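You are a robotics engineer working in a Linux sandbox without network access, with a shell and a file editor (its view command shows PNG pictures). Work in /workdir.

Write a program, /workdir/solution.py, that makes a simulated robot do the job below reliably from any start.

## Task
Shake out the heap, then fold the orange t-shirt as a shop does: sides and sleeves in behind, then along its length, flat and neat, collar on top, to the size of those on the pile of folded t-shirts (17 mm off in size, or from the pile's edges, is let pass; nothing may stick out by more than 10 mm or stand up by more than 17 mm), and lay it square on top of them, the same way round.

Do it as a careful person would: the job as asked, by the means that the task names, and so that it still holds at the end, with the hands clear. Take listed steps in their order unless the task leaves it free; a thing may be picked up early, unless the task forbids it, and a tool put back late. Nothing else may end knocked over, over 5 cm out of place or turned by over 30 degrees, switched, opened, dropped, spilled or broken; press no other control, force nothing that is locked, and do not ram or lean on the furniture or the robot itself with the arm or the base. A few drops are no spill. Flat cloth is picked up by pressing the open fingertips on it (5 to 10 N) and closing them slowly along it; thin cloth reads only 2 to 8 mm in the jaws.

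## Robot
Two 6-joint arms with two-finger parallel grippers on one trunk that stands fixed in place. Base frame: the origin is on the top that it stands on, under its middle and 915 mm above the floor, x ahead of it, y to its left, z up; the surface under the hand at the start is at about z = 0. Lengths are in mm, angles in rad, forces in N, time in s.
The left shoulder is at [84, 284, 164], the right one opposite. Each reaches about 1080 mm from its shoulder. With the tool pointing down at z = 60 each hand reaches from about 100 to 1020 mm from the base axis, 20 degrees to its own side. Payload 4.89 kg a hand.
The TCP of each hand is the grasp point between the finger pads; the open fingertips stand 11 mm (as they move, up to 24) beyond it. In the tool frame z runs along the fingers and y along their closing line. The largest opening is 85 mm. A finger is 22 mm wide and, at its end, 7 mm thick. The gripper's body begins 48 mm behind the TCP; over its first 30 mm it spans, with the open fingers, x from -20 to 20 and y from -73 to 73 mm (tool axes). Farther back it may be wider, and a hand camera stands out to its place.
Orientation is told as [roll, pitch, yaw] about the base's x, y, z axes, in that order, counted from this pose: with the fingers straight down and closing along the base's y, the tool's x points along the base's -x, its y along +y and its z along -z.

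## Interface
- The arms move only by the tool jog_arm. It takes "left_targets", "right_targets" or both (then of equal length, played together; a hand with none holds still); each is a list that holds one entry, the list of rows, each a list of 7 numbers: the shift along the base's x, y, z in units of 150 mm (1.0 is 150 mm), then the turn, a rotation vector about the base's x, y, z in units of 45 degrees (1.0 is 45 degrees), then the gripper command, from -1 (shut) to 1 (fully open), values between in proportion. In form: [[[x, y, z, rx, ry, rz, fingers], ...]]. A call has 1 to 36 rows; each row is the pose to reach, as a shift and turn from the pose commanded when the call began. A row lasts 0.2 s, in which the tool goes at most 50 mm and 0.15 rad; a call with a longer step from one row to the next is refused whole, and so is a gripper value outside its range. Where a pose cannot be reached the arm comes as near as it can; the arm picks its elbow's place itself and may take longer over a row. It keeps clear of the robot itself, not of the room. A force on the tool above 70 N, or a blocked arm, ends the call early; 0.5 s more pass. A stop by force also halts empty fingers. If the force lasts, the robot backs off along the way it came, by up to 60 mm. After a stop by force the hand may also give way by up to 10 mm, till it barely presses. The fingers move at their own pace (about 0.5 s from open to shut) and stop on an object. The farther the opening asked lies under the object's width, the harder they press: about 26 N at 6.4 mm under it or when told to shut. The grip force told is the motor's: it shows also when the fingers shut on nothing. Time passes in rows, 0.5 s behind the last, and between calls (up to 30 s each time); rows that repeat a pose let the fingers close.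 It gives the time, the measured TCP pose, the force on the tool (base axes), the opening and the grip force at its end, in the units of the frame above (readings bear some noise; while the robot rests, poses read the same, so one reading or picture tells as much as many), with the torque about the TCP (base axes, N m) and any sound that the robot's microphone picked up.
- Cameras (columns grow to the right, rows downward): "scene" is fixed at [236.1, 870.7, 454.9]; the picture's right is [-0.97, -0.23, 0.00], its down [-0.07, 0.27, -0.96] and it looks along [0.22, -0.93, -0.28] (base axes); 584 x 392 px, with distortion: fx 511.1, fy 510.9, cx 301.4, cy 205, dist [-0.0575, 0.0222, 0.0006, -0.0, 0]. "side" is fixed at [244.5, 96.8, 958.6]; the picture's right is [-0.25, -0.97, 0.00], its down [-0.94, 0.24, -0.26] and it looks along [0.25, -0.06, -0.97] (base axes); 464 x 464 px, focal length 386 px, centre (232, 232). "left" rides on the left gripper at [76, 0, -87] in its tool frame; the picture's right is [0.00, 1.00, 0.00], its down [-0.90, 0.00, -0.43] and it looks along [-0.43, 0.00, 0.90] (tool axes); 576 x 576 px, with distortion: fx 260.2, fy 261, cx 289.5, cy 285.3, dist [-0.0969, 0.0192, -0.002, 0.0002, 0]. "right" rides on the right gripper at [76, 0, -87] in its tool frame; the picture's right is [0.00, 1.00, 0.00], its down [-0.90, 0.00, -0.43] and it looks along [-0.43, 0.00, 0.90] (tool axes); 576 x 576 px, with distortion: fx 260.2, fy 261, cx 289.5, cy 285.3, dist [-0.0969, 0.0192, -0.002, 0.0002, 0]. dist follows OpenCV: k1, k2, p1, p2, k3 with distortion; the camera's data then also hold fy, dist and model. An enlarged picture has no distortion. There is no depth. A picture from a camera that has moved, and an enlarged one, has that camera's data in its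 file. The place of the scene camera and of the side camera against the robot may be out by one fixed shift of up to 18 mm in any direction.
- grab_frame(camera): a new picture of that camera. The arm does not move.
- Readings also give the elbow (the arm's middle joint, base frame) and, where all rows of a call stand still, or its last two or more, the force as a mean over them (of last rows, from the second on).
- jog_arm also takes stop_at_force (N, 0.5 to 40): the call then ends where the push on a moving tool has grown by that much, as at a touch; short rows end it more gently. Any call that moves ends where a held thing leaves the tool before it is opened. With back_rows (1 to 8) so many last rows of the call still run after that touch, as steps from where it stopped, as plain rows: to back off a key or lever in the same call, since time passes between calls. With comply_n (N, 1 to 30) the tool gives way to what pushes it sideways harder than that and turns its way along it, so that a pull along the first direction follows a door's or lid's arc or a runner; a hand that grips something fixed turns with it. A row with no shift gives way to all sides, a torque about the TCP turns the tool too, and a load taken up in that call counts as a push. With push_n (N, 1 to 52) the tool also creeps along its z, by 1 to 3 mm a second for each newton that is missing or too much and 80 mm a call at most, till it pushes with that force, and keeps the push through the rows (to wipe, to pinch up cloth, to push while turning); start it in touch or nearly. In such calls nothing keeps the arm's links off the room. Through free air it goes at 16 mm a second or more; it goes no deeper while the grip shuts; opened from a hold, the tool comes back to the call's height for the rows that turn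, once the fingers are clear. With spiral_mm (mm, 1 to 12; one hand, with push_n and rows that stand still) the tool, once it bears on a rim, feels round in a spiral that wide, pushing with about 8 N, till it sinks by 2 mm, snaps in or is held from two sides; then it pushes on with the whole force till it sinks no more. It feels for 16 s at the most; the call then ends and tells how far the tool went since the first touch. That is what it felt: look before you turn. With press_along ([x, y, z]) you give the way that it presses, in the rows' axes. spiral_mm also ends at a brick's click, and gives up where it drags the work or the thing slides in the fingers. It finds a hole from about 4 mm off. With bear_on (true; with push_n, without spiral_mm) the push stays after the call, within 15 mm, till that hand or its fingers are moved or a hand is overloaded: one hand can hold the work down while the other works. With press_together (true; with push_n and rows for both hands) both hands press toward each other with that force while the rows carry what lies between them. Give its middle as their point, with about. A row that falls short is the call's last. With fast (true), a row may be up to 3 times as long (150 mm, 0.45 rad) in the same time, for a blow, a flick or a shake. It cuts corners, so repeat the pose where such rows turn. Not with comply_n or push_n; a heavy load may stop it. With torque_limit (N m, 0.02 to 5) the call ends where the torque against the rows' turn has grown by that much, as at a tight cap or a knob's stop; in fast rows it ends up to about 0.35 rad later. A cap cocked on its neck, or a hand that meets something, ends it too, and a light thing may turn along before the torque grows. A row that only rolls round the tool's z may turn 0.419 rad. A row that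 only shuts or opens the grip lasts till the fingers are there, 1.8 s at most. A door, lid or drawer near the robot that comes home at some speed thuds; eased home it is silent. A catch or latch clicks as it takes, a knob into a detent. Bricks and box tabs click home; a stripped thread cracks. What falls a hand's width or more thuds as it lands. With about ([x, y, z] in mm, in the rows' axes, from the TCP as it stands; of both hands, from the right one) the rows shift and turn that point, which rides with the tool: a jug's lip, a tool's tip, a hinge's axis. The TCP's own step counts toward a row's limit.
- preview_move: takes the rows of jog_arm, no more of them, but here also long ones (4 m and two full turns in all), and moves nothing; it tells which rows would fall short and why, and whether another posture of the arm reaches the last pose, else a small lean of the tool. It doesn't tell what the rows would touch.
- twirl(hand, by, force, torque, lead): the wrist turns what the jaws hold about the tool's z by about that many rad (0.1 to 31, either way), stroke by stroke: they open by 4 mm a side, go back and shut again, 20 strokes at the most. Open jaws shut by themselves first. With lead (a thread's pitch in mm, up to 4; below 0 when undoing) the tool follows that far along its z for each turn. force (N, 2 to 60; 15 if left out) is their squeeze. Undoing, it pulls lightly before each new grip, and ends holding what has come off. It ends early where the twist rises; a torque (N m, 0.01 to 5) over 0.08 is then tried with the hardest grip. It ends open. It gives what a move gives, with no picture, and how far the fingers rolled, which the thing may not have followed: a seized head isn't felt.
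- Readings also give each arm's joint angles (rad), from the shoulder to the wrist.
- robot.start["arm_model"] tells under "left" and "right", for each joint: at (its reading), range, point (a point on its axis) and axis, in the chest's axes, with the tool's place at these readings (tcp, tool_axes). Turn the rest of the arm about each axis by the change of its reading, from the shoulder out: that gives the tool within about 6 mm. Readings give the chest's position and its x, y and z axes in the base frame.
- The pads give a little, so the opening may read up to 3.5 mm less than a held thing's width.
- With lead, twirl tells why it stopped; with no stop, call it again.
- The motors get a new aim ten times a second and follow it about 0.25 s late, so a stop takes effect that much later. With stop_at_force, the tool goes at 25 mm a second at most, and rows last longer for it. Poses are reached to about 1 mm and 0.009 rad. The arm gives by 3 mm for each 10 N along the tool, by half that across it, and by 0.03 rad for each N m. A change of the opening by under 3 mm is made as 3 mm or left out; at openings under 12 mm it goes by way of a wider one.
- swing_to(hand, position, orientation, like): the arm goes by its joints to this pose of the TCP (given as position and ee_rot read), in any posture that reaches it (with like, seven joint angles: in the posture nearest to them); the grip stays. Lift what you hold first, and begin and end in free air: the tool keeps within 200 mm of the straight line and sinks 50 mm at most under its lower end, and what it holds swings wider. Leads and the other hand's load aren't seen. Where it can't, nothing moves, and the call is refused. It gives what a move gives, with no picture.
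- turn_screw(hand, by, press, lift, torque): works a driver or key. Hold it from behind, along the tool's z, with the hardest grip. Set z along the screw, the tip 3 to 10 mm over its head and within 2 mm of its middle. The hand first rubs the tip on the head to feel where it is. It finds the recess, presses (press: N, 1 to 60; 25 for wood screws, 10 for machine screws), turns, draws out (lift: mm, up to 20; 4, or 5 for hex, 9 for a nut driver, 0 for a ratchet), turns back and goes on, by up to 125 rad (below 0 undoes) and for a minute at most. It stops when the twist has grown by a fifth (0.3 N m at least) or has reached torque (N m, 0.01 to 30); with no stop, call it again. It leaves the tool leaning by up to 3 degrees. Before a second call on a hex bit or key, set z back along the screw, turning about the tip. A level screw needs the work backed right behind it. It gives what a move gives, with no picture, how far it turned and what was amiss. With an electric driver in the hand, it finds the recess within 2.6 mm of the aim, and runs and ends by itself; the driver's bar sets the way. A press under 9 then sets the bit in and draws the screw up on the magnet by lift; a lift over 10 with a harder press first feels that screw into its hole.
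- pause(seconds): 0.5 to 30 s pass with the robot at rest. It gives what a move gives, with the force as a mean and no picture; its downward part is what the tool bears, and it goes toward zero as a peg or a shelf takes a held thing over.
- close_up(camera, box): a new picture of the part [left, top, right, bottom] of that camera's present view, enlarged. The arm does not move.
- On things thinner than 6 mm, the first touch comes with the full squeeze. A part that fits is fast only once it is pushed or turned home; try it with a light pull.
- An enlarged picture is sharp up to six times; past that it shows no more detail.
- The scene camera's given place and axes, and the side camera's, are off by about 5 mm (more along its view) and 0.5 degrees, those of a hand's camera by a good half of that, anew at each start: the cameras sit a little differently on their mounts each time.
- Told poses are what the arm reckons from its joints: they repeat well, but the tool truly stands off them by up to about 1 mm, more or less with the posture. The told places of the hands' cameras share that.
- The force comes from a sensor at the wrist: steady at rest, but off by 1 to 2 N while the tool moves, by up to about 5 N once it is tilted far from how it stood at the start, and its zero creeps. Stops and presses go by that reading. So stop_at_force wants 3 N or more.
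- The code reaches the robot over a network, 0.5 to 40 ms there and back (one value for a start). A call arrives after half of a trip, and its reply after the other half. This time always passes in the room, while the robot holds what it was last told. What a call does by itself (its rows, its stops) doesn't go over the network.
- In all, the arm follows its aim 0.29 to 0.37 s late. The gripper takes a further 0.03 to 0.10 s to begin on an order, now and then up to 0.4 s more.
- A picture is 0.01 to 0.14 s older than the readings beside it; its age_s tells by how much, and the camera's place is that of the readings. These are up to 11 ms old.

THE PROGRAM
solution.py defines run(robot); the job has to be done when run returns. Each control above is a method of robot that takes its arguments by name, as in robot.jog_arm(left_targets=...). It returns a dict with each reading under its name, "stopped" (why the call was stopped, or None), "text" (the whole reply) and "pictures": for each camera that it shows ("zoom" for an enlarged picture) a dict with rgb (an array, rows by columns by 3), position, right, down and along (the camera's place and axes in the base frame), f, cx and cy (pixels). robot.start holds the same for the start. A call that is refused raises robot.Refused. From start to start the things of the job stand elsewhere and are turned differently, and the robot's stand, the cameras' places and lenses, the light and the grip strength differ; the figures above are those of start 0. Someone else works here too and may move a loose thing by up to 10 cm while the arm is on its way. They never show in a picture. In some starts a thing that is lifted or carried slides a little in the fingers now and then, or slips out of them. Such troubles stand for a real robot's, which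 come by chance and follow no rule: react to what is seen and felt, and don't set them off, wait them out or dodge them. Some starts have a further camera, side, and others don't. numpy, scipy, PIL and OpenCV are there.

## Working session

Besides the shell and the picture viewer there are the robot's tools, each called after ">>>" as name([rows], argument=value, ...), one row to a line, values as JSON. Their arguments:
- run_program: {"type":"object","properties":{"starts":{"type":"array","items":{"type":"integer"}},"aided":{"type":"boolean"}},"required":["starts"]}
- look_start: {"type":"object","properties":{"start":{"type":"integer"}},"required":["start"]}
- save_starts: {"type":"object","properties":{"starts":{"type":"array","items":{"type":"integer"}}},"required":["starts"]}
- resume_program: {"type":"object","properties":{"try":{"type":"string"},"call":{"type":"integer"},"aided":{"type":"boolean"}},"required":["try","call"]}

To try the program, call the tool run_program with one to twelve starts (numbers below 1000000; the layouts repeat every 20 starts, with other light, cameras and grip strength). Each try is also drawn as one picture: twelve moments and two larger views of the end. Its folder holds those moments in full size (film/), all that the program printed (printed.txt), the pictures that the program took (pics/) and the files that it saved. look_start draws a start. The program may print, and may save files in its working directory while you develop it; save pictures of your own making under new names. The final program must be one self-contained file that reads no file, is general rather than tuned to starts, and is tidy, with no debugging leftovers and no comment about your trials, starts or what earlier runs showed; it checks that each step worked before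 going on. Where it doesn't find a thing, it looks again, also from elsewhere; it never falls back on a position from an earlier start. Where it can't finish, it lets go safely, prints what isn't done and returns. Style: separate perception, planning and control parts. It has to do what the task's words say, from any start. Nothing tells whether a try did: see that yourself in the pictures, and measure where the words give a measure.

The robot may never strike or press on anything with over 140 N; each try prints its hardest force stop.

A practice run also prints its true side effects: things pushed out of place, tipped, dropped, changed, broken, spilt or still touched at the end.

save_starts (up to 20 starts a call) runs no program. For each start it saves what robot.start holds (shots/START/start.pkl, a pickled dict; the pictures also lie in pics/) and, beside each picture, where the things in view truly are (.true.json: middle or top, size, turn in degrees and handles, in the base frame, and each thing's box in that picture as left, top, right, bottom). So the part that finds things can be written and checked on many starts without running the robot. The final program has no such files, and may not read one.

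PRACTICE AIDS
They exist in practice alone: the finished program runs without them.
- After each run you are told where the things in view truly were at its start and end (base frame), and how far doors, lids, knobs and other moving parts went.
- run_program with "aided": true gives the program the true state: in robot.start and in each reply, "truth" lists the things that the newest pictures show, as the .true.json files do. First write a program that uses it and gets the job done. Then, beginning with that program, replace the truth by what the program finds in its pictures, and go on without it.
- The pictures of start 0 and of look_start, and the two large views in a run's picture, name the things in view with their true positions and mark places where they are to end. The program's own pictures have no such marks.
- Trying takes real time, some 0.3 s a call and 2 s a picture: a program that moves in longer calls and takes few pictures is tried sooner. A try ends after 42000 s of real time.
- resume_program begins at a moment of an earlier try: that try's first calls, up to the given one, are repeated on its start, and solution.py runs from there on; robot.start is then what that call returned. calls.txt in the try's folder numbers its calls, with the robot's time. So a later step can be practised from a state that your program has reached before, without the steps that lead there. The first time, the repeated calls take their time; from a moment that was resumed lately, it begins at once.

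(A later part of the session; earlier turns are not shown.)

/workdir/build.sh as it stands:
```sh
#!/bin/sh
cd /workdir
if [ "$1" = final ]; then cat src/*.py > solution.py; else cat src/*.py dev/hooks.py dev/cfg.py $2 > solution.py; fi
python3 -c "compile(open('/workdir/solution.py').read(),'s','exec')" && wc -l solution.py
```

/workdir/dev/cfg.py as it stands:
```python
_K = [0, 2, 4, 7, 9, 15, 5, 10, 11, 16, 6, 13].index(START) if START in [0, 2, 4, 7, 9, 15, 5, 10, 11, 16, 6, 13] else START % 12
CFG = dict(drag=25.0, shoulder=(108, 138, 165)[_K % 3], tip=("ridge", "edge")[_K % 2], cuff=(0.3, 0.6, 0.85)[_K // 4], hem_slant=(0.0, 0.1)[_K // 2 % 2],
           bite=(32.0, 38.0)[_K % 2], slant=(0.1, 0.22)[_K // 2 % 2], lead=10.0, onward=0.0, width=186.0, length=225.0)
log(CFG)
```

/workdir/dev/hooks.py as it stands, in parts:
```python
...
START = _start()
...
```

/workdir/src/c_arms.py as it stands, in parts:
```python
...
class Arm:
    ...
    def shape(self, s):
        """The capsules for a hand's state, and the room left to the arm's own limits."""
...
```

```bash
cd /workdir
for s in 0 2 4 7 9 15 5 10 11 16 6 13; do echo "== $s"; head -1 runs/010_start$s/log.txt | cut -c15-130; grep -E '^  v|SETBACK|GAVE|!!|^heights|side \[' runs/010_start$s/log.txt | sed -E 's/^  v[0-9]+ s[0-9]+ //; s/np.float64//g' | cut -c1-110 | tr '\n' ';' ; echo; grep -o 'real=[0-9]*' runs/010_start$s/log.txt | tail -1; done
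```

```text
== 0
 'shoulder': 108, 'tip': 'ridge', 'cuff': 0.3, 'hem_slant': 0.0, 'bite': 32.0, 'slant': 0.1, 'lead': 10.0, 'onward':
    !! 6 t=8.2 stopped in row 7 (left hand): the force on the tool changed by as much as was asked; the comman;    !! 10 t=13.7 stopped in row 8 (left hand): the force on the tool changed by as much as was asked; the comm;heights [(41.2), (39.400000000000006)];v1 dangle right;v2 dangle left;v3 reach 442;v4 m864 b199 s23 f0 sho 115 [0 1];v5 m1098 b13 s77 f1 hem -71 [1 0];v6 m1350 b25 s11 f0 sho -5 [-1  0];    !! 54 t=105.1 stopped in row 8 (left hand): the force on the tool passed its limit at 75 N (the readings a;SETBACK stopped in row 8 (left hand): the force on the tool passed its limit at 75 N (the readings are from af;v7 m1362 b27 s11 f0 hem -4 [1 0];v8 m1224 b7 s51 f0 sho 0 [-1  0];SETBACK the fingers do not hold the cloth;v9 m1272 b5 s52 f0 hem 0 [1 0];v10 m1266 b6 s50 f0 flat;v11 side 1 cuff 0.3;    side [85, 86, 86, 85, 84, 81, 80, 78, 83, 88, 93, 95];v12 side -1 cuff 0.3;    side [66, 69, 70, 73, 74, 73, 74, 77, 80, 83, 88, 91];v13 strip 181 x 445;v14 packet 194 x 218;v15 301 x 251 off -24 -53 -12;
real=3689
== 2
 'shoulder': 138, 'tip': 'edge', 'cuff': 0.3, 'hem_slant': 0.0, 'bite': 38.0, 'slant': 0.1, 'lead': 10.0, 'onward': 
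    !! 6 t=9.0 stopped in row 7 (left hand): the force on the tool changed by as much as was asked; the comman;    !! 10 t=14.2 stopped in row 7 (left hand): the force on the tool changed by as much as was asked; the comm;heights [(40.39999999999999), (40.8)];v1 dangle right;v2 reach 448;v3 m786 b141 s104 f0 hem 3 [1 0];v4 m1278 b4 s55 f0 sho -0 [-1  0];v5 m1458 b6 s51 f0 hem 4 [1 0];v6 m1278 b5 s55 f0 sho 1 [-1  0];v7 m1422 b6 s58 f0 hem 2 [1 0];v8 m1200 b14 s57 f0 sho 0 [-1  0];v9 m1272 b8 s52 f0 flat;v10 side 1 cuff 0.3;    side [88, 93, 92, 89, 86, 84, 83, 82, 79, 79, 88, 93];v11 side -1 cuff 0.3;GAVE UP the fingers do not hold the cloth;
real=2811
== 4
 'shoulder': 165, 'tip': 'ridge', 'cuff': 0.3, 'hem_slant': 0.1, 'bite': 32.0, 'slant': 0.22, 'lead': 10.0, 'onward'
    !! 6 t=7.8 stopped in row 6 (left hand): the force on the tool changed by as much as was asked; the comman;    !! 10 t=12.9 stopped in row 5 (left hand): the force on the tool changed by as much as was asked; the comm;heights [(40.099999999999994), (41.5)];v1 dangle right;v2 dangle left;v3 reach 456;v4 m828 b207 s73 f0 sea 120 [0 1];v5 m780 b20 s41 f1 corners;v6 m852 b63 s37 f1 sho -109 [-1  0];v7 m750 b78 s45 f0 corners;v8 m876 b60 s12 f0 sho -80 [-1  0];v9 m948 b32 s29 f0 sea -2 [-1  0];v10 m1032 b26 s42 f0 sho 3 [-1  0];v11 m954 b41 s41 f0 sea -2 [-1  0];GAVE UP the shirt does not lie flat;
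real=3806
== 7
 'shoulder': 108, 'tip': 'edge', 'cuff': 0.3, 'hem_slant': 0.1, 'bite': 38.0, 'slant': 0.22, 'lead': 10.0, 'onward':
    !! 6 t=7.4 stopped in row 5 (left hand): the force on the tool changed by as much as was asked; the comman;    !! 10 t=12.2 stopped in row 5 (left hand): the force on the tool changed by as much as was asked; the comm;heights [(41.8), (41.8)];v1 dangle right;v2 reach 457;v3 m876 b131 s92 f0 hem 0 [1 0];v4 m1254 b5 s41 f1 sho 77 [0 1];v5 m924 b25 s93 f0 sho 102 [-1  0];v6 m876 b35 s65 f0 sho -0 [-1  0];v7 m816 b15 s97 f0 hem 1 [1 0];v8 m1380 b5 s61 f0 sho 0 [-1  0];v9 m714 b23 s74 f0 corners;v10 m1104 b53 s29 f0 sho 87 [-1  0];GAVE UP the shirt does not lie flat;
real=2895
== 9
 'shoulder': 138, 'tip': 'ridge', 'cuff': 0.6, 'hem_slant': 0.0, 'bite': 32.0, 'slant': 0.1, 'lead': 10.0, 'onward':
    !! 6 t=6.6 stopped in row 7 (left hand): the force on the tool changed by as much as was asked; the comman;    !! 10 t=12.1 stopped in row 7 (left hand): the force on the tool changed by as much as was asked; the comm;heights [(41.3), (41.5)];v1 dangle right;v2 reach 432;v3 m408 a53 corners;v4 dangle right;v5 reach 455;v6 m816 b203 s106 f0 corners;v7 m774 b113 s16 f1 sho 101 [-1  0];v8 m786 b34 s68 f0 hem -2 [1 0];v9 dangle left;v10 reach 453;v11 m780 b184 s48 f0 sho 110 [0 1];v12 m1014 b20 s15 f1 hem -73 [1 0];GAVE UP the shirt does not lie flat;
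real=3881
== 15
 'shoulder': 165, 'tip': 'edge', 'cuff': 0.6, 'hem_slant': 0.0, 'bite': 38.0, 'slant': 0.1, 'lead': 10.0, 'onward': 
    !! 6 t=7.5 stopped in row 7 (left hand): the force on the tool changed by as much as was asked; the comman;    !! 10 t=13.6 stopped in row 6 (left hand): the force on the tool changed by as much as was asked; the comm;heights [(39.599999999999994), (41.0)];v1 dangle right;v2 reach 461;v3 m816 b139 s100 f0 hem 2 [1 0];v4 m1272 b4 s63 f0 sho -1 [-1  0];v5 m1032 b23 s45 f0 sho 3 [-1  0];v6 m876 b35 s29 f0 sho 0 [-1  0];v7 m996 b31 s30 f0 sho 2 [-1  0];v8 m966 b30 s28 f0 sho 1 [-1  0];v9 m954 b23 s15 f0 flat;v10 side 1 cuff 0.6;    side [36, 94, 83, 79, 82, 82, 83, 79, 81, 82, 84, 85];v11 side -1 cuff 0.6;    side [5, 114, 104, 100, 100, 98, 96, 94, 95, 95, 93, 97];v12 strip 190 x 429;v13 packet 202 x 227;v14 212 x 205 off 23 -12 2;
real=3464
== 5
 'shoulder': 108, 'tip': 'ridge', 'cuff': 0.6, 'hem_slant': 0.1, 'bite': 32.0, 'slant': 0.22, 'lead': 10.0, 'onward'
    !! 6 t=9.1 stopped in row 8 (left hand): the force on the tool changed by as much as was asked; the comman;    !! 10 t=14.5 stopped in row 8 (left hand): the force on the tool changed by as much as was asked; the comm;heights [(40.3), (39.5)];v1 dangle right;v2 reach 445;v3 m696 b159 s111 f0 corners;SETBACK the fingers do not hold the cloth;v4 m702 b157 s103 f0 corners;    !! 36 t=73.0 stopped in row 7 (right hand): the force on the tool passed its limit at 86 N (the readings a;SETBACK stopped in row 7 (right hand): the force on the tool passed its limit at 86 N (the readings are from a;v5 m672 b157 s109 f0 corners;v6 m456 a115 corners;v7 m522 a124 corners;v8 m678 b98 s18 f1 sho -108 [-1  0];v9 m708 b42 s80 f0 sho -2 [-1  0];v10 m666 b40 s81 f0 sho -1 [-1  0];GAVE UP the shirt does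 not lie flat;
real=3698
== 10
 'shoulder': 138, 'tip': 'edge', 'cuff': 0.6, 'hem_slant': 0.1, 'bite': 38.0, 'slant': 0.22, 'lead': 10.0, 'onward':
    !! 6 t=8.1 stopped in row 8 (left hand): the force on the tool changed by as much as was asked; the comman;    !! 10 t=13.6 stopped in row 8 (left hand): the force on the tool changed by as much as was asked; the comm;heights [(40.39999999999999), (39.3)];v1 dangle right;v2 reach 465;v3 m816 b138 s100 f0 hem -0 [1 0];v4 m1296 b6 s40 f1 sho 72 [0 1];v5 m828 b55 s69 f0 sho 104 [-1  0];v6 m1008 b39 s46 f0 sho -1 [-1  0];v7 m816 b31 s64 f0 sho -0 [-1  0];v8 m834 b14 s58 f0 hem -0 [1 0];v9 m1038 b23 s63 f0 sho 1 [-1  0];SETBACK the fingers do not hold the cloth;v10 m972 b25 s62 f0 flat;v11 side 1 cuff 0.6;    side [3, 139, 118, 101, 92, 88, 83, 78, 77, 77, 78, 79];v12 side -1 cuff 0.6;    side [66, 69, 72, 75, 78, 81, 83, 84, 85, 86, 87, 87];v13 strip 209 x 438;    !! 99 t=175.7 stopped in row 3 (right hand): the force on the tool passed its limit at 70 N (the readings ;GAVE UP stopped in row 3 (right hand): the force on the tool passed its limit at 70 N (the readings are from a;
real=2920
== 11
 'shoulder': 165, 'tip': 'ridge', 'cuff': 0.85, 'hem_slant': 0.0, 'bite': 32.0, 'slant': 0.1, 'lead': 10.0, 'onward'
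    !! 6 t=8.8 stopped in row 7 (left hand): the force on the tool changed by as much as was asked; the comman;    !! 10 t=13.9 stopped in row 7 (left hand): the force on the tool changed by as much as was asked; the comm;heights [(40.8), (40.7)];v1 dangle right;v2 dangle left;v3 reach 398;v4 m324 a51 corners;v5 m438 a94 corners;v6 m570 b79 s41 f1 sea 104 [-1  0];v7 m840 b23 s43 f0 sho -2 [-1  0];v8 m1134 b17 s46 f0 sho -0 [-1  0];v9 m1290 b10 s31 f0 flat;v10 side 1 cuff 0.85;    side [85, 90, 93, 92, 94, 94, 93, 93, 93, 95, 96, 95];v11 side -1 cuff 0.85;    side [72, 93, 94, 95, 96, 97, 96, 96, 95, 94, 93, 90];v12 strip 191 x 437;v13 packet 197 x 224;v14 284 x 203 off -7 -61 -12;
real=4074
== 16
 'shoulder': 108, 'tip': 'edge', 'cuff': 0.85, 'hem_slant': 0.0, 'bite': 38.0, 'slant': 0.1, 'lead': 10.0, 'onward':
    !! 6 t=8.0 stopped in row 7 (left hand): the force on the tool changed by as much as was asked; the comman;    !! 10 t=13.4 stopped in row 7 (left hand): the force on the tool changed by as much as was asked; the comm;heights [(40.0), (39.2)];v1 dangle right;v2 reach 483;v3 m720 b209 s66 f0 sho 115 [0 1];v4 m984 b12 s86 f0 hem 109 [1 0];v5 m1230 b9 s63 f0 sho -1 [-1  0];v6 m1074 b13 s68 f0 hem 1 [1 0];v7 m1278 b5 s59 f0 sho -0 [-1  0];v8 m1122 b15 s63 f0 hem 1 [1 0];v9 m1266 b5 s60 f0 sho 1 [-1  0];v10 m1224 b6 s65 f0 hem 1 [1 0];GAVE UP the shirt does not lie flat;
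real=2903
== 6
 'shoulder': 138, 'tip': 'ridge', 'cuff': 0.85, 'hem_slant': 0.1, 'bite': 32.0, 'slant': 0.22, 'lead': 10.0, 'onward
    !! 6 t=8.5 stopped in row 8 (left hand): the force on the tool changed by as much as was asked; the comman;    !! 10 t=14.0 stopped in row 8 (left hand): the force on the tool changed by as much as was asked; the comm;heights [(41.599999999999994), (40.39999999999999)];v1 dangle right;v2 dangle left;v3 reach 432;v4 m738 b209 s103 f0 corners;v5 m846 b163 s16 f1 sho 105 [-1  0];SETBACK the fingers do not hold the cloth;v6 m846 b164 s20 f1 sho 106 [-1  0];SETBACK the fingers do not hold the cloth;v7 m654 b171 s26 f1 sho 106 [-1  0];v8 m552 b58 s63 f0 sho 2 [-1  0];v9 m888 b19 s49 f0 sho -1 [-1  0];v10 m762 b39 s42 f0 sho 5 [-1  0];v11 m1104 b11 s52 f0 flat;v12 side 1 cuff 0.85;    side [89, 92, 94, 91, 91, 87, 86, 83, 83, 82, 84, 83];v13 side -1 cuff 0.85;    side [90, 97, 98, 98, 97, 95, 95, 94, 92, 91, 91, 88];v14 strip 192 x 436;v15 packet 200 x 229;v16 204 x 208 off 3 18 -12;
real=4058
== 13
 'shoulder': 165, 'tip': 'edge', 'cuff': 0.85, 'hem_slant': 0.1, 'bite': 38.0, 'slant': 0.22, 'lead': 10.0, 'onward'
    !! 6 t=8.0 stopped in row 7 (left hand): the force on the tool changed by as much as was asked; the comman;    !! 10 t=13.1 stopped in row 6 (left hand): the force on the tool changed by as much as was asked; the comm;heights [(39.0), (40.099999999999994)];v1 dangle right;v2 reach 460;v3 m798 b141 s103 f0 hem 1 [1 0];v4 m1152 b9 s64 f1 sho 74 [0 1];v5 m732 b95 s50 f0 hem 102 [1 0];v6 m882 b39 s63 f0 sho 1 [-1  0];v7 m972 b21 s41 f0 sho -2 [-1  0];v8 m960 b29 s37 f0 sho -1 [-1  0];v9 m1122 b23 s33 f0 flat;v10 side 1 cuff 0.85;    side [24, 99, 93, 96, 96, 97, 97, 96, 96, 97, 97, 96];v11 side -1 cuff 0.85;    side [72, 115, 92, 88,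 88, 85, 81, 82, 82, 82, 83, 83];v12 strip 200 x 434;v13 packet 207 x 240;GAVE UP the arms cannot reach the shirt;
real=3014
```

```bash
cd /workdir && cat > dev/vm.py <<'EOF'
# vm.py out cols scale run start:v1,v2,...   (montage of cropped v pictures)
import sys,cv2,numpy as np,glob
out,cols,scale,run=sys.argv[1],int(sys.argv[2]),float(sys.argv[3]),sys.argv[4]
ims=[]
for a in sys.argv[5:]:
    s,_,v=a.partition(':'); fs=sorted(glob.glob(f'/workdir/runs/{run}_start{s}/v*.png'))
    if v:
        sel=[]
        for p in v.split(','):
            if '-' in p[1:]: lo,hi=p.split('-'); sel+=fs[int(lo)-1:int(hi)]
            else: sel.append(fs[int(p)-1] if int(p)>0 else fs[int(p)])
        fs=sel
    for f in fs:
        im=cv2.imread(f)
        if im.shape[1]==600:
            txt=im[-26:,:480].copy(); im=im[:,45:525].copy(); im[-26:]=txt
        im=cv2.resize(im,(int(480*scale),int(438*scale)),interpolation=cv2.INTER_AREA); ims.append(im)
while len(ims)%cols: ims.append(np.zeros_like(ims[0]))
cv2.imwrite(out,np.vstack([np.hstack(ims[i:i+cols]) for i in range(0,len(ims),cols)]))
EOF
python3 dev/vm.py /tmp/m.png 6 0.68 010 0:4-15 2:3-11 16:3-5
```

```text
(no output)
```

View /tmp/m.png

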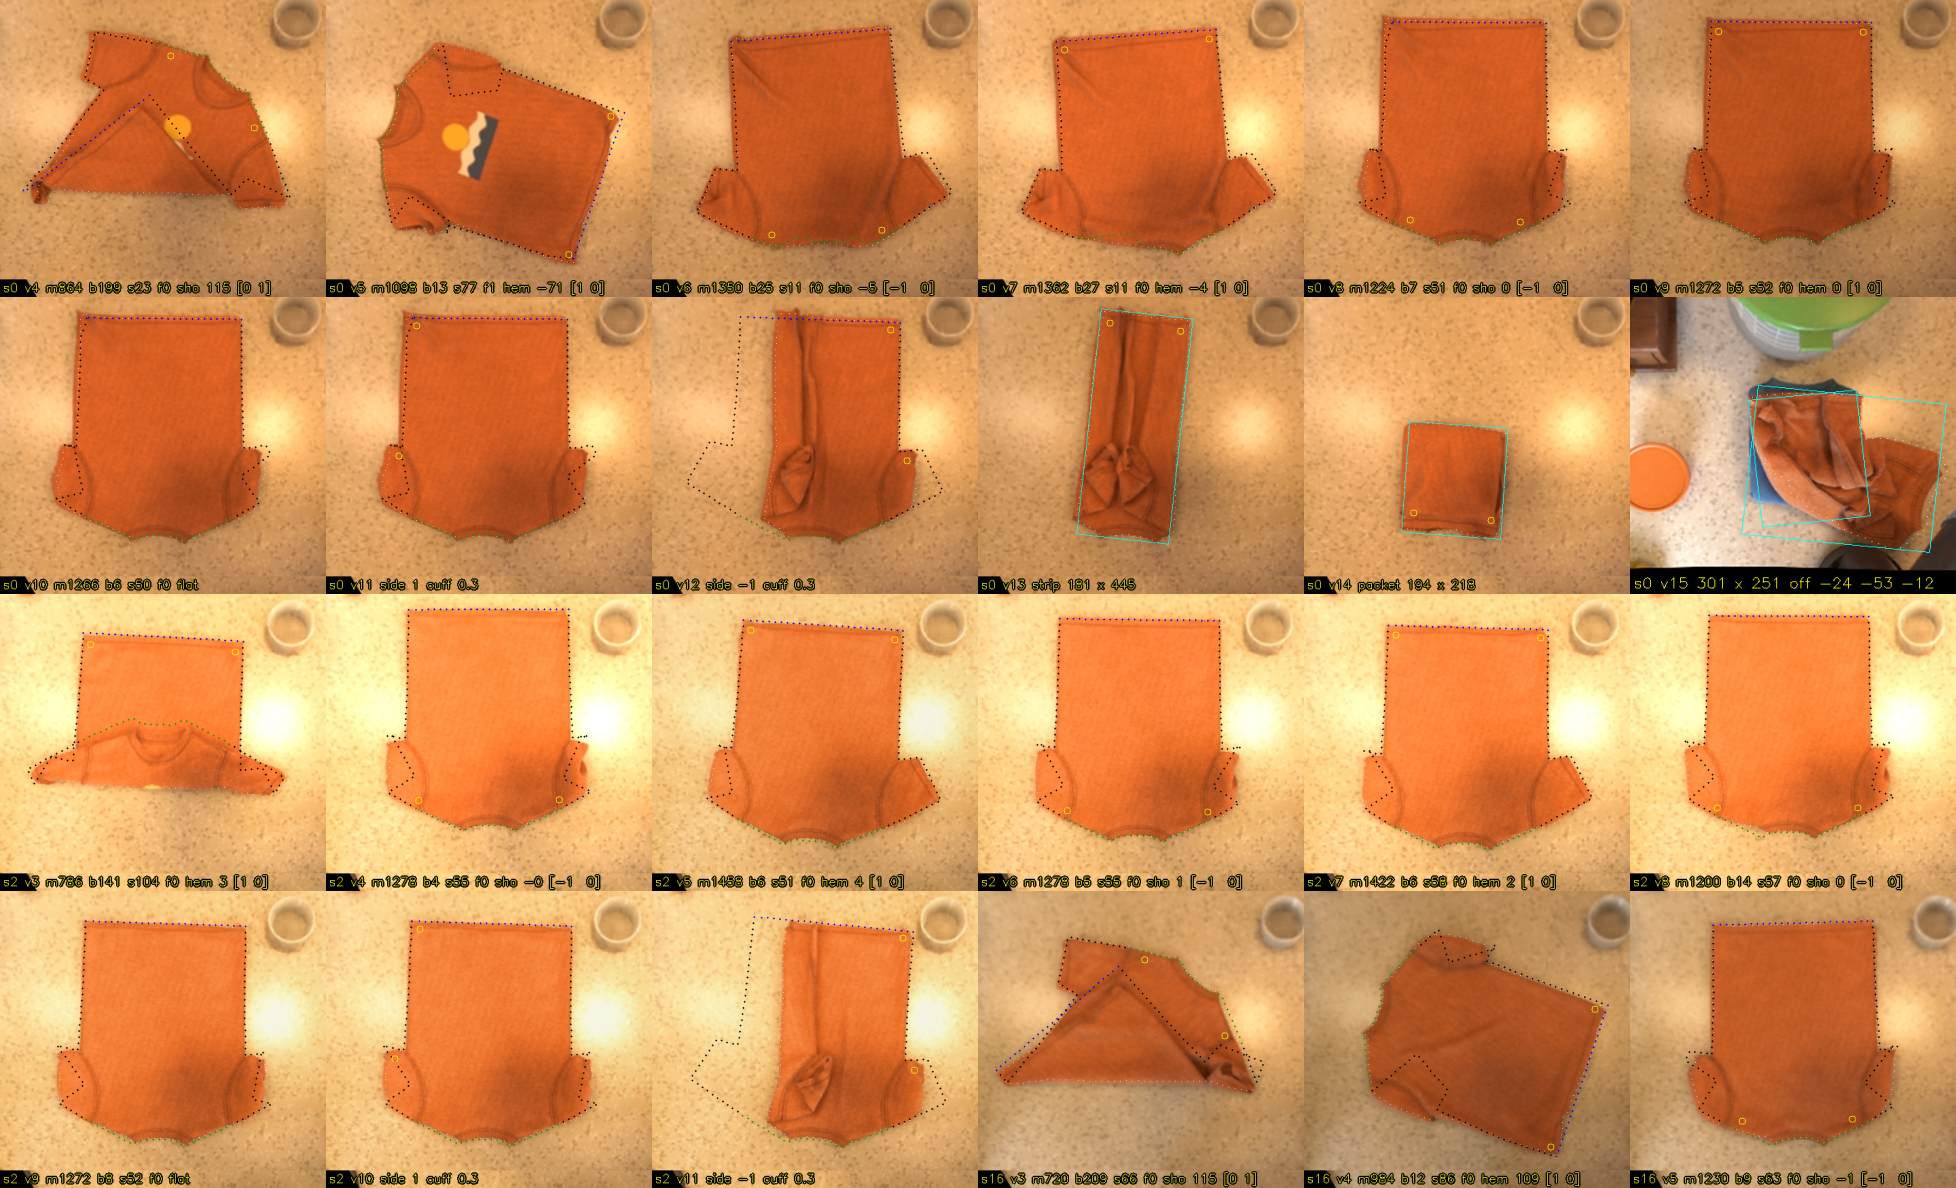

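```bash
cd /workdir && python3 dev/vm.py /tmp/m.png 6 0.68 010 11:4-14 6:4,5,11-16 15:5,9-12 
```

```text
(no output)
```

View /tmp/m.png

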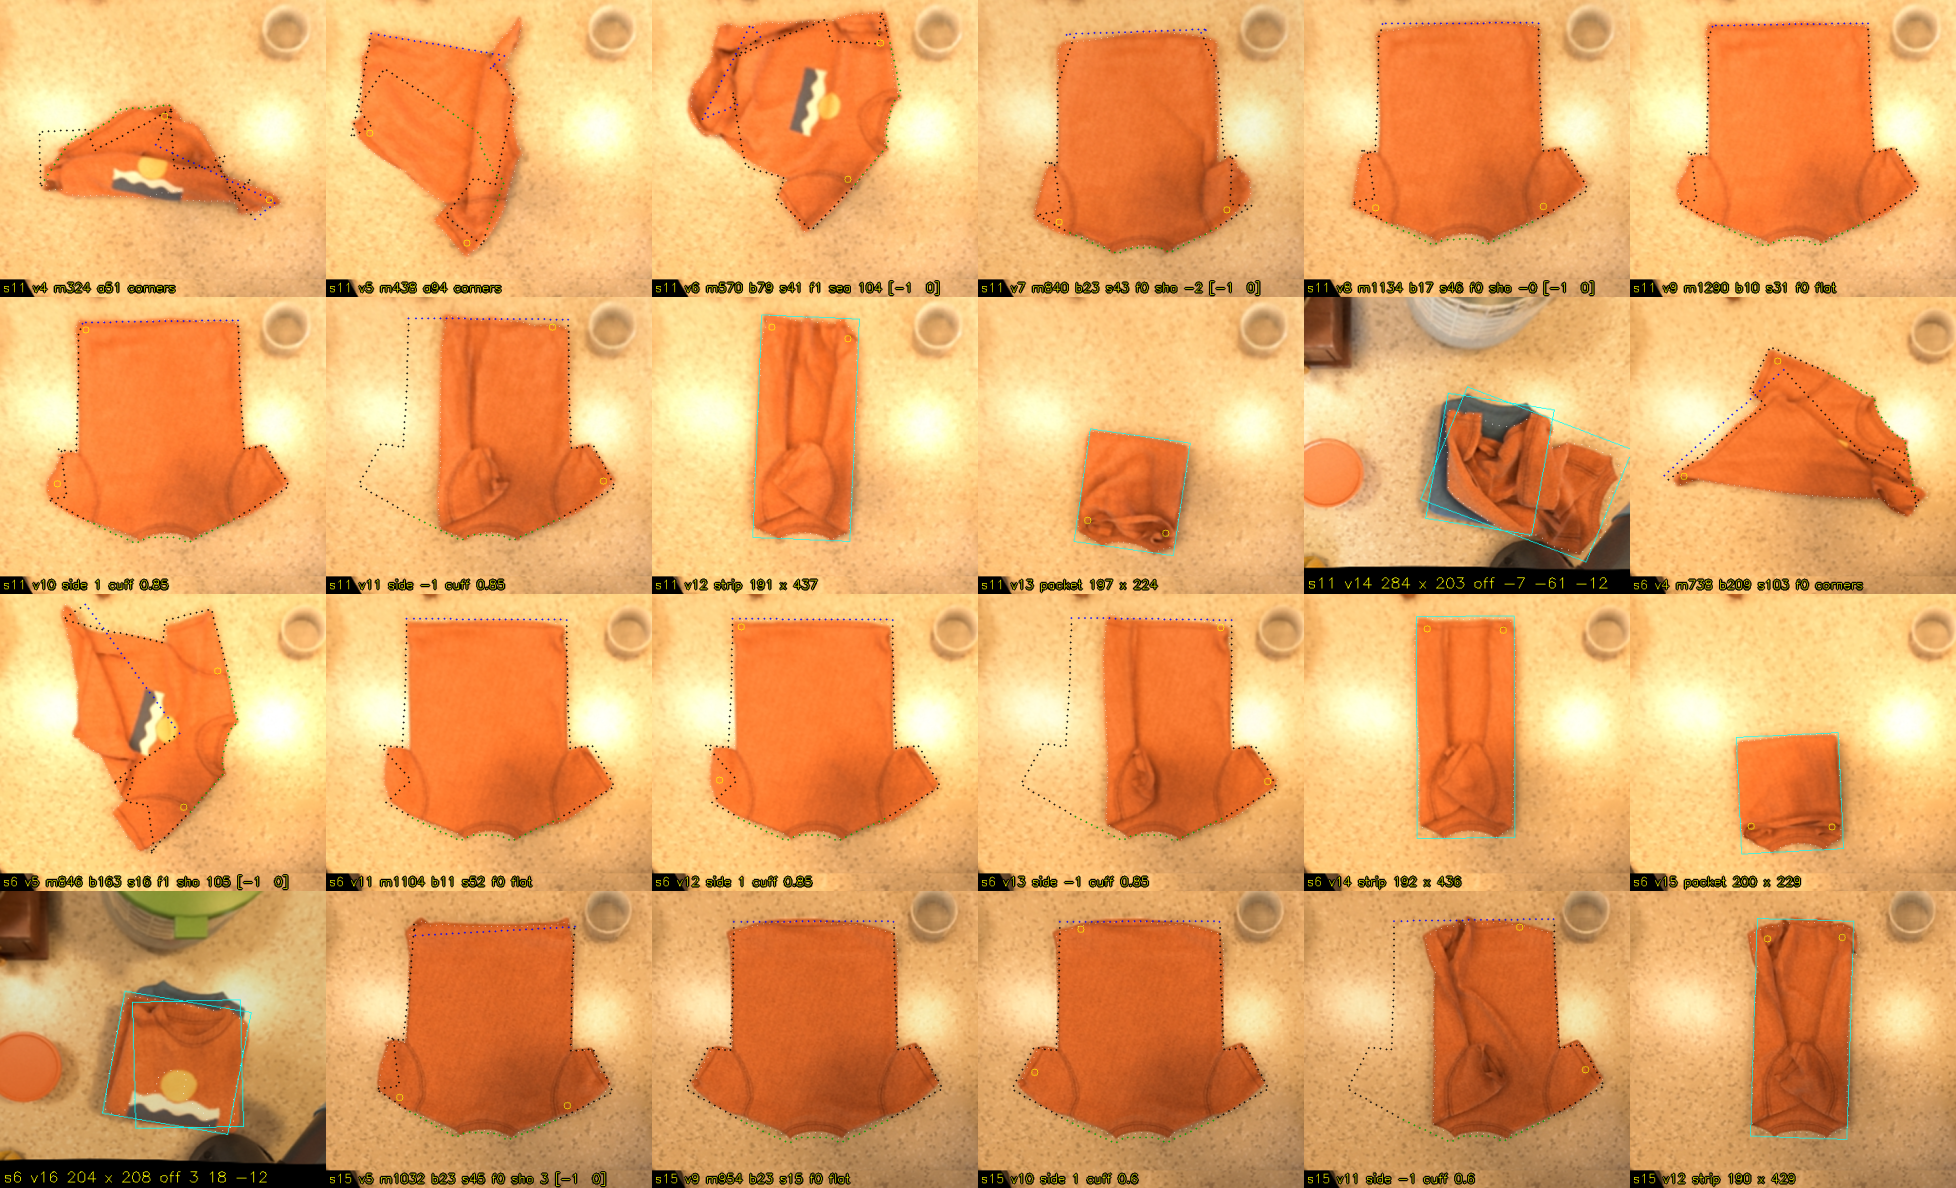

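```bash
cd /workdir && cat dev/mont.py | head -20; R=runs/010_start6; python3 dev/mont.py /tmp/m.png 6 320 $R/Fold0_left.png $R/Fold0_right.png $R/Fold0_scene.png $R/packet.png $R/Carry__left.png $R/Carry__right.png $R/Carry__scene.png $R/Carry0_scene.png $R/Carry1_scene.png $R/Carry2_left.png $R/Carry2_right.png $R/Carry2_scene.png $R/Carry3_left.png $R/Carry3_right.png $R/Carry3_scene.png $R/laid.png $R/laid_scene.png runs/010_start15/laid_scene.png; tail -32 $R/log.txt | cut -c1-190
```

```text
import sys,cv2,numpy as np,glob,os
# usage: mont.py out.png cols size files...
out,cols,size=sys.argv[1],int(sys.argv[2]),int(sys.argv[3])
ims=[]
for f in sys.argv[4:]:
    im=cv2.imread(f)
    if im is None: continue
    s=size/max(im.shape[:2]); im=cv2.resize(im,None,fx=s,fy=s,interpolation=cv2.INTER_AREA if s<1 else cv2.INTER_CUBIC)
    cv2.putText(im,os.path.basename(f)[:-4],(4,16),0,0.5,(0,0,0),3);cv2.putText(im,os.path.basename(f)[:-4],(4,16),0,0.5,(0,255,255),1)
    ims.append(im)
H=max(i.shape[0] for i in ims);W=max(i.shape[1] for i in ims)
ims=[cv2.copyMakeBorder(i,0,H-i.shape[0],0,W-i.shape[1],0) for i in ims]
cols=min(cols,len(ims))
while len(ims)%cols: ims.append(np.zeros_like(ims[0]))
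cv2.imwrite(out,np.vstack([np.hstack(ims[r:r+cols]) for r in range(0,len(ims),cols)]))
[Relay 1] t=178.0 real=3356 L [219, 163, 30] F[-0.3, -0.6, 1.5] w2.4 R [219, -114, 28] F[1.1, 0.1, 0.6] w2.7
  v11 s6 v11 m1104 b11 s52 f0 flat
    truth [[593, 189, 5], [577, -123, 3], [259, -211, 10], [272, 202, 1]] neck [174.0, 24.0, 2.0] open 0.95 top 23.0 {'corners': [[577.0, -123.0, 3.0], [593.0, 189.0, 5.0], [235.0, 222.0, 7.
  v12 s6 v12 side 1 cuff 0.85
    truth [[593, 189, 5], [577, -123, 3], [259, -211, 10], [272, 202, 1]] neck [174.0, 24.0, 2.0] open 0.95 top 23.0 {'corners': [[577.0, -123.0, 3.0], [593.0, 189.0, 5.0], [235.0, 222.0, 7.
[pinched] t=187.1 real=3435 L [583, 166, 27] F[-1.1, 1.4, 8.6] w2.4 R [280, 211, 27] F[0.9, 2.6, 10.9] w2.4
[Fold 0] t=190.6 real=3519 L [581, 81, 31] F[-0.6, -0.3, 1.7] w2.4 R [279, 42, 32] F[0.3, 0.5, 4.5] w2.4
    side [89, 92, 94, 91, 91, 87, 86, 83, 83, 82, 84, 83]
  v13 s6 v13 side -1 cuff 0.85
    truth [[592, 40, 9], [576, -148, 4], [264, -236, 10], [268, 30, 19]] neck [173.0, -1.0, 2.0] open 0.74 top 40.0 {'corners': [[576.0, -148.0, 4.0], [596.0, 88.0, 18.0], [183.0, 86.0, 3.0]
[pinched] t=199.6 real=3595 L [581, -138, 27] F[-1.8, -0.7, 10.8] w2.1 R [276, -227, 26] F[3.4, 0.2, 7.8] w1.5
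[Fold 0] t=202.5 real=3640 L [581, -60, 33] F[-0.8, -0.2, 0.6] w2.1 R [280, 41, 34] F[0.9, -0.4, 2.7] w1.5
    side [90, 97, 98, 98, 97, 95, 95, 94, 92, 91, 91, 88]
  v14 s6 v14 strip 192 x 436
    truth [[592, 72, 9], [589, -25, 20], [268, 78, 18], [268, 61, 15]] neck [175.0, 23.0, 2.0] open 0.55 top 30.0 {'corners': [[598.0, -62.0, 6.0], [594.0, 120.0, 18.0], [183.0, 112.0, 4.0],
[pinched] t=210.3 real=3719 L [582, 98, 28] F[2.4, -0.7, 9.9] w2.7 R [579, -51, 28] F[3.4, 0.2, 11.6] w3.3
[Fold 0] t=214.1 real=3787 L [217, 96, 36] F[-0.4, -1.1, 3.2] w2.7 R [220, -52, 36] F[0.8, -0.2, 2.8] w2.7
    truth [[212, 67, 20], [210, -29, 27], [267, 74, 10], [269, 59, 13]] neck [178.0, 22.0, 2.0] open 0.28 top 37.0 {'corners': [[389.0, -66.0, 17.0], [388.0, 119.0, 14.0], [180.0, 101.0, 5.0
  v15 s6 v15 packet 200 x 229
    truth [[165, 66, 15], [169, -26, 16], [234, 76, 11], [237, 61, 14]] neck [148.0, 19.0, 2.0] open 0.29 top 36.0 {'corners': [[364.0, -57.0, 16.0], [353.0, 128.0, 13.0], [145.0, 99.0, 3.0]
leans [[[-0.0, 0.0], [-53.0, 4.0], [3.0, 4.0]], [[-0.0, 0.0], [-46.0, 12.0], [-1.0, 11.0]]] 24.292544157473372
[pinched] t=224.0 real=3875 L [183, 101, 31] F[-4.5, 0.3, 11.9] w6.9 R [180, -55, 29] F[-2.3, 0.7, 7.2] w4.5
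    truth [[179, 69, 24], [178, -28, 14], [239, 74, 10], [241, 59, 14]] neck [175.0, 24.0, 18.0] open 0.25 top 36.0 {'corners': [[362.0, -61.0, 15.0], [355.0, 125.0, 12.0], [181.0, 116.0, 1.
[Carry 0] t=227.3 real=3937 L [365, 110, 286] F[-1.1, -0.5, -0.6] w4.5 R [371, -47, 286] F[0.3, -0.1, -0.1] w3.9
    truth [[371, 76, 276], [372, -19, 273], [373, 79, 183], [377, 64, 182]] neck [361.0, 33.0, 272.0] open 0.09 top 287.0 {'corners': [[391.0, -52.0, 222.0], [388.0, 141.0, 101.0], [355.0, 1
[Carry 1] t=231.6 real=4003 L [171, 576, 275] F[1.2, -4.4, -0.5] w3.9 R [172, 416, 277] F[2.9, -0.3, 1.7] w3.6
    truth [[160, 542, 268], [165, 445, 272], [154, 543, 180], [156, 529, 177]] neck [160.0, 498.0, 273.0] open 0.09 top 285.0 {'corners': [[184.0, 426.0, 154.0], [157.0, 609.0, 107.0], [123.
[Carry 2] t=234.5 real=4058 L [333, 578, 78] F[-2.8, -0.3, 8.0] w3.6 R [338, 419, 74] F[0.3, 0.1, 1.8] w3.6
    truth [[341, 546, 65], [339, 447, 68], [268, 538, 48], [249, 532, 51]] neck [337.0, 501.0, 65.0] open 0.27 top 93.0 {'corners': [[341.0, 601.0, 46.0], [172.0, 617.0, 35.0], [166.0, 427.0
    truth [[372, 543, 58], [356, 446, 55], [280, 546, 48], [262, 542, 51]] neck [353.0, 502.0, 58.0] open 0.27 top 92.0 {'corners': [[378.0, 598.0, 62.0], [194.0, 636.0, 43.0], [165.0, 447.0
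  v16 s6 v16 204 x 208 off 3 18 -12
    truth [[372, 543, 58], [356, 446, 55], [280, 546, 48], [262, 542, 51]] neck [353.0, 502.0, 58.0] open 0.27 top 92.0 {'corners': [[378.0, 598.0, 62.0], [194.0, 636.0, 43.0], [165.0, 447.0
```

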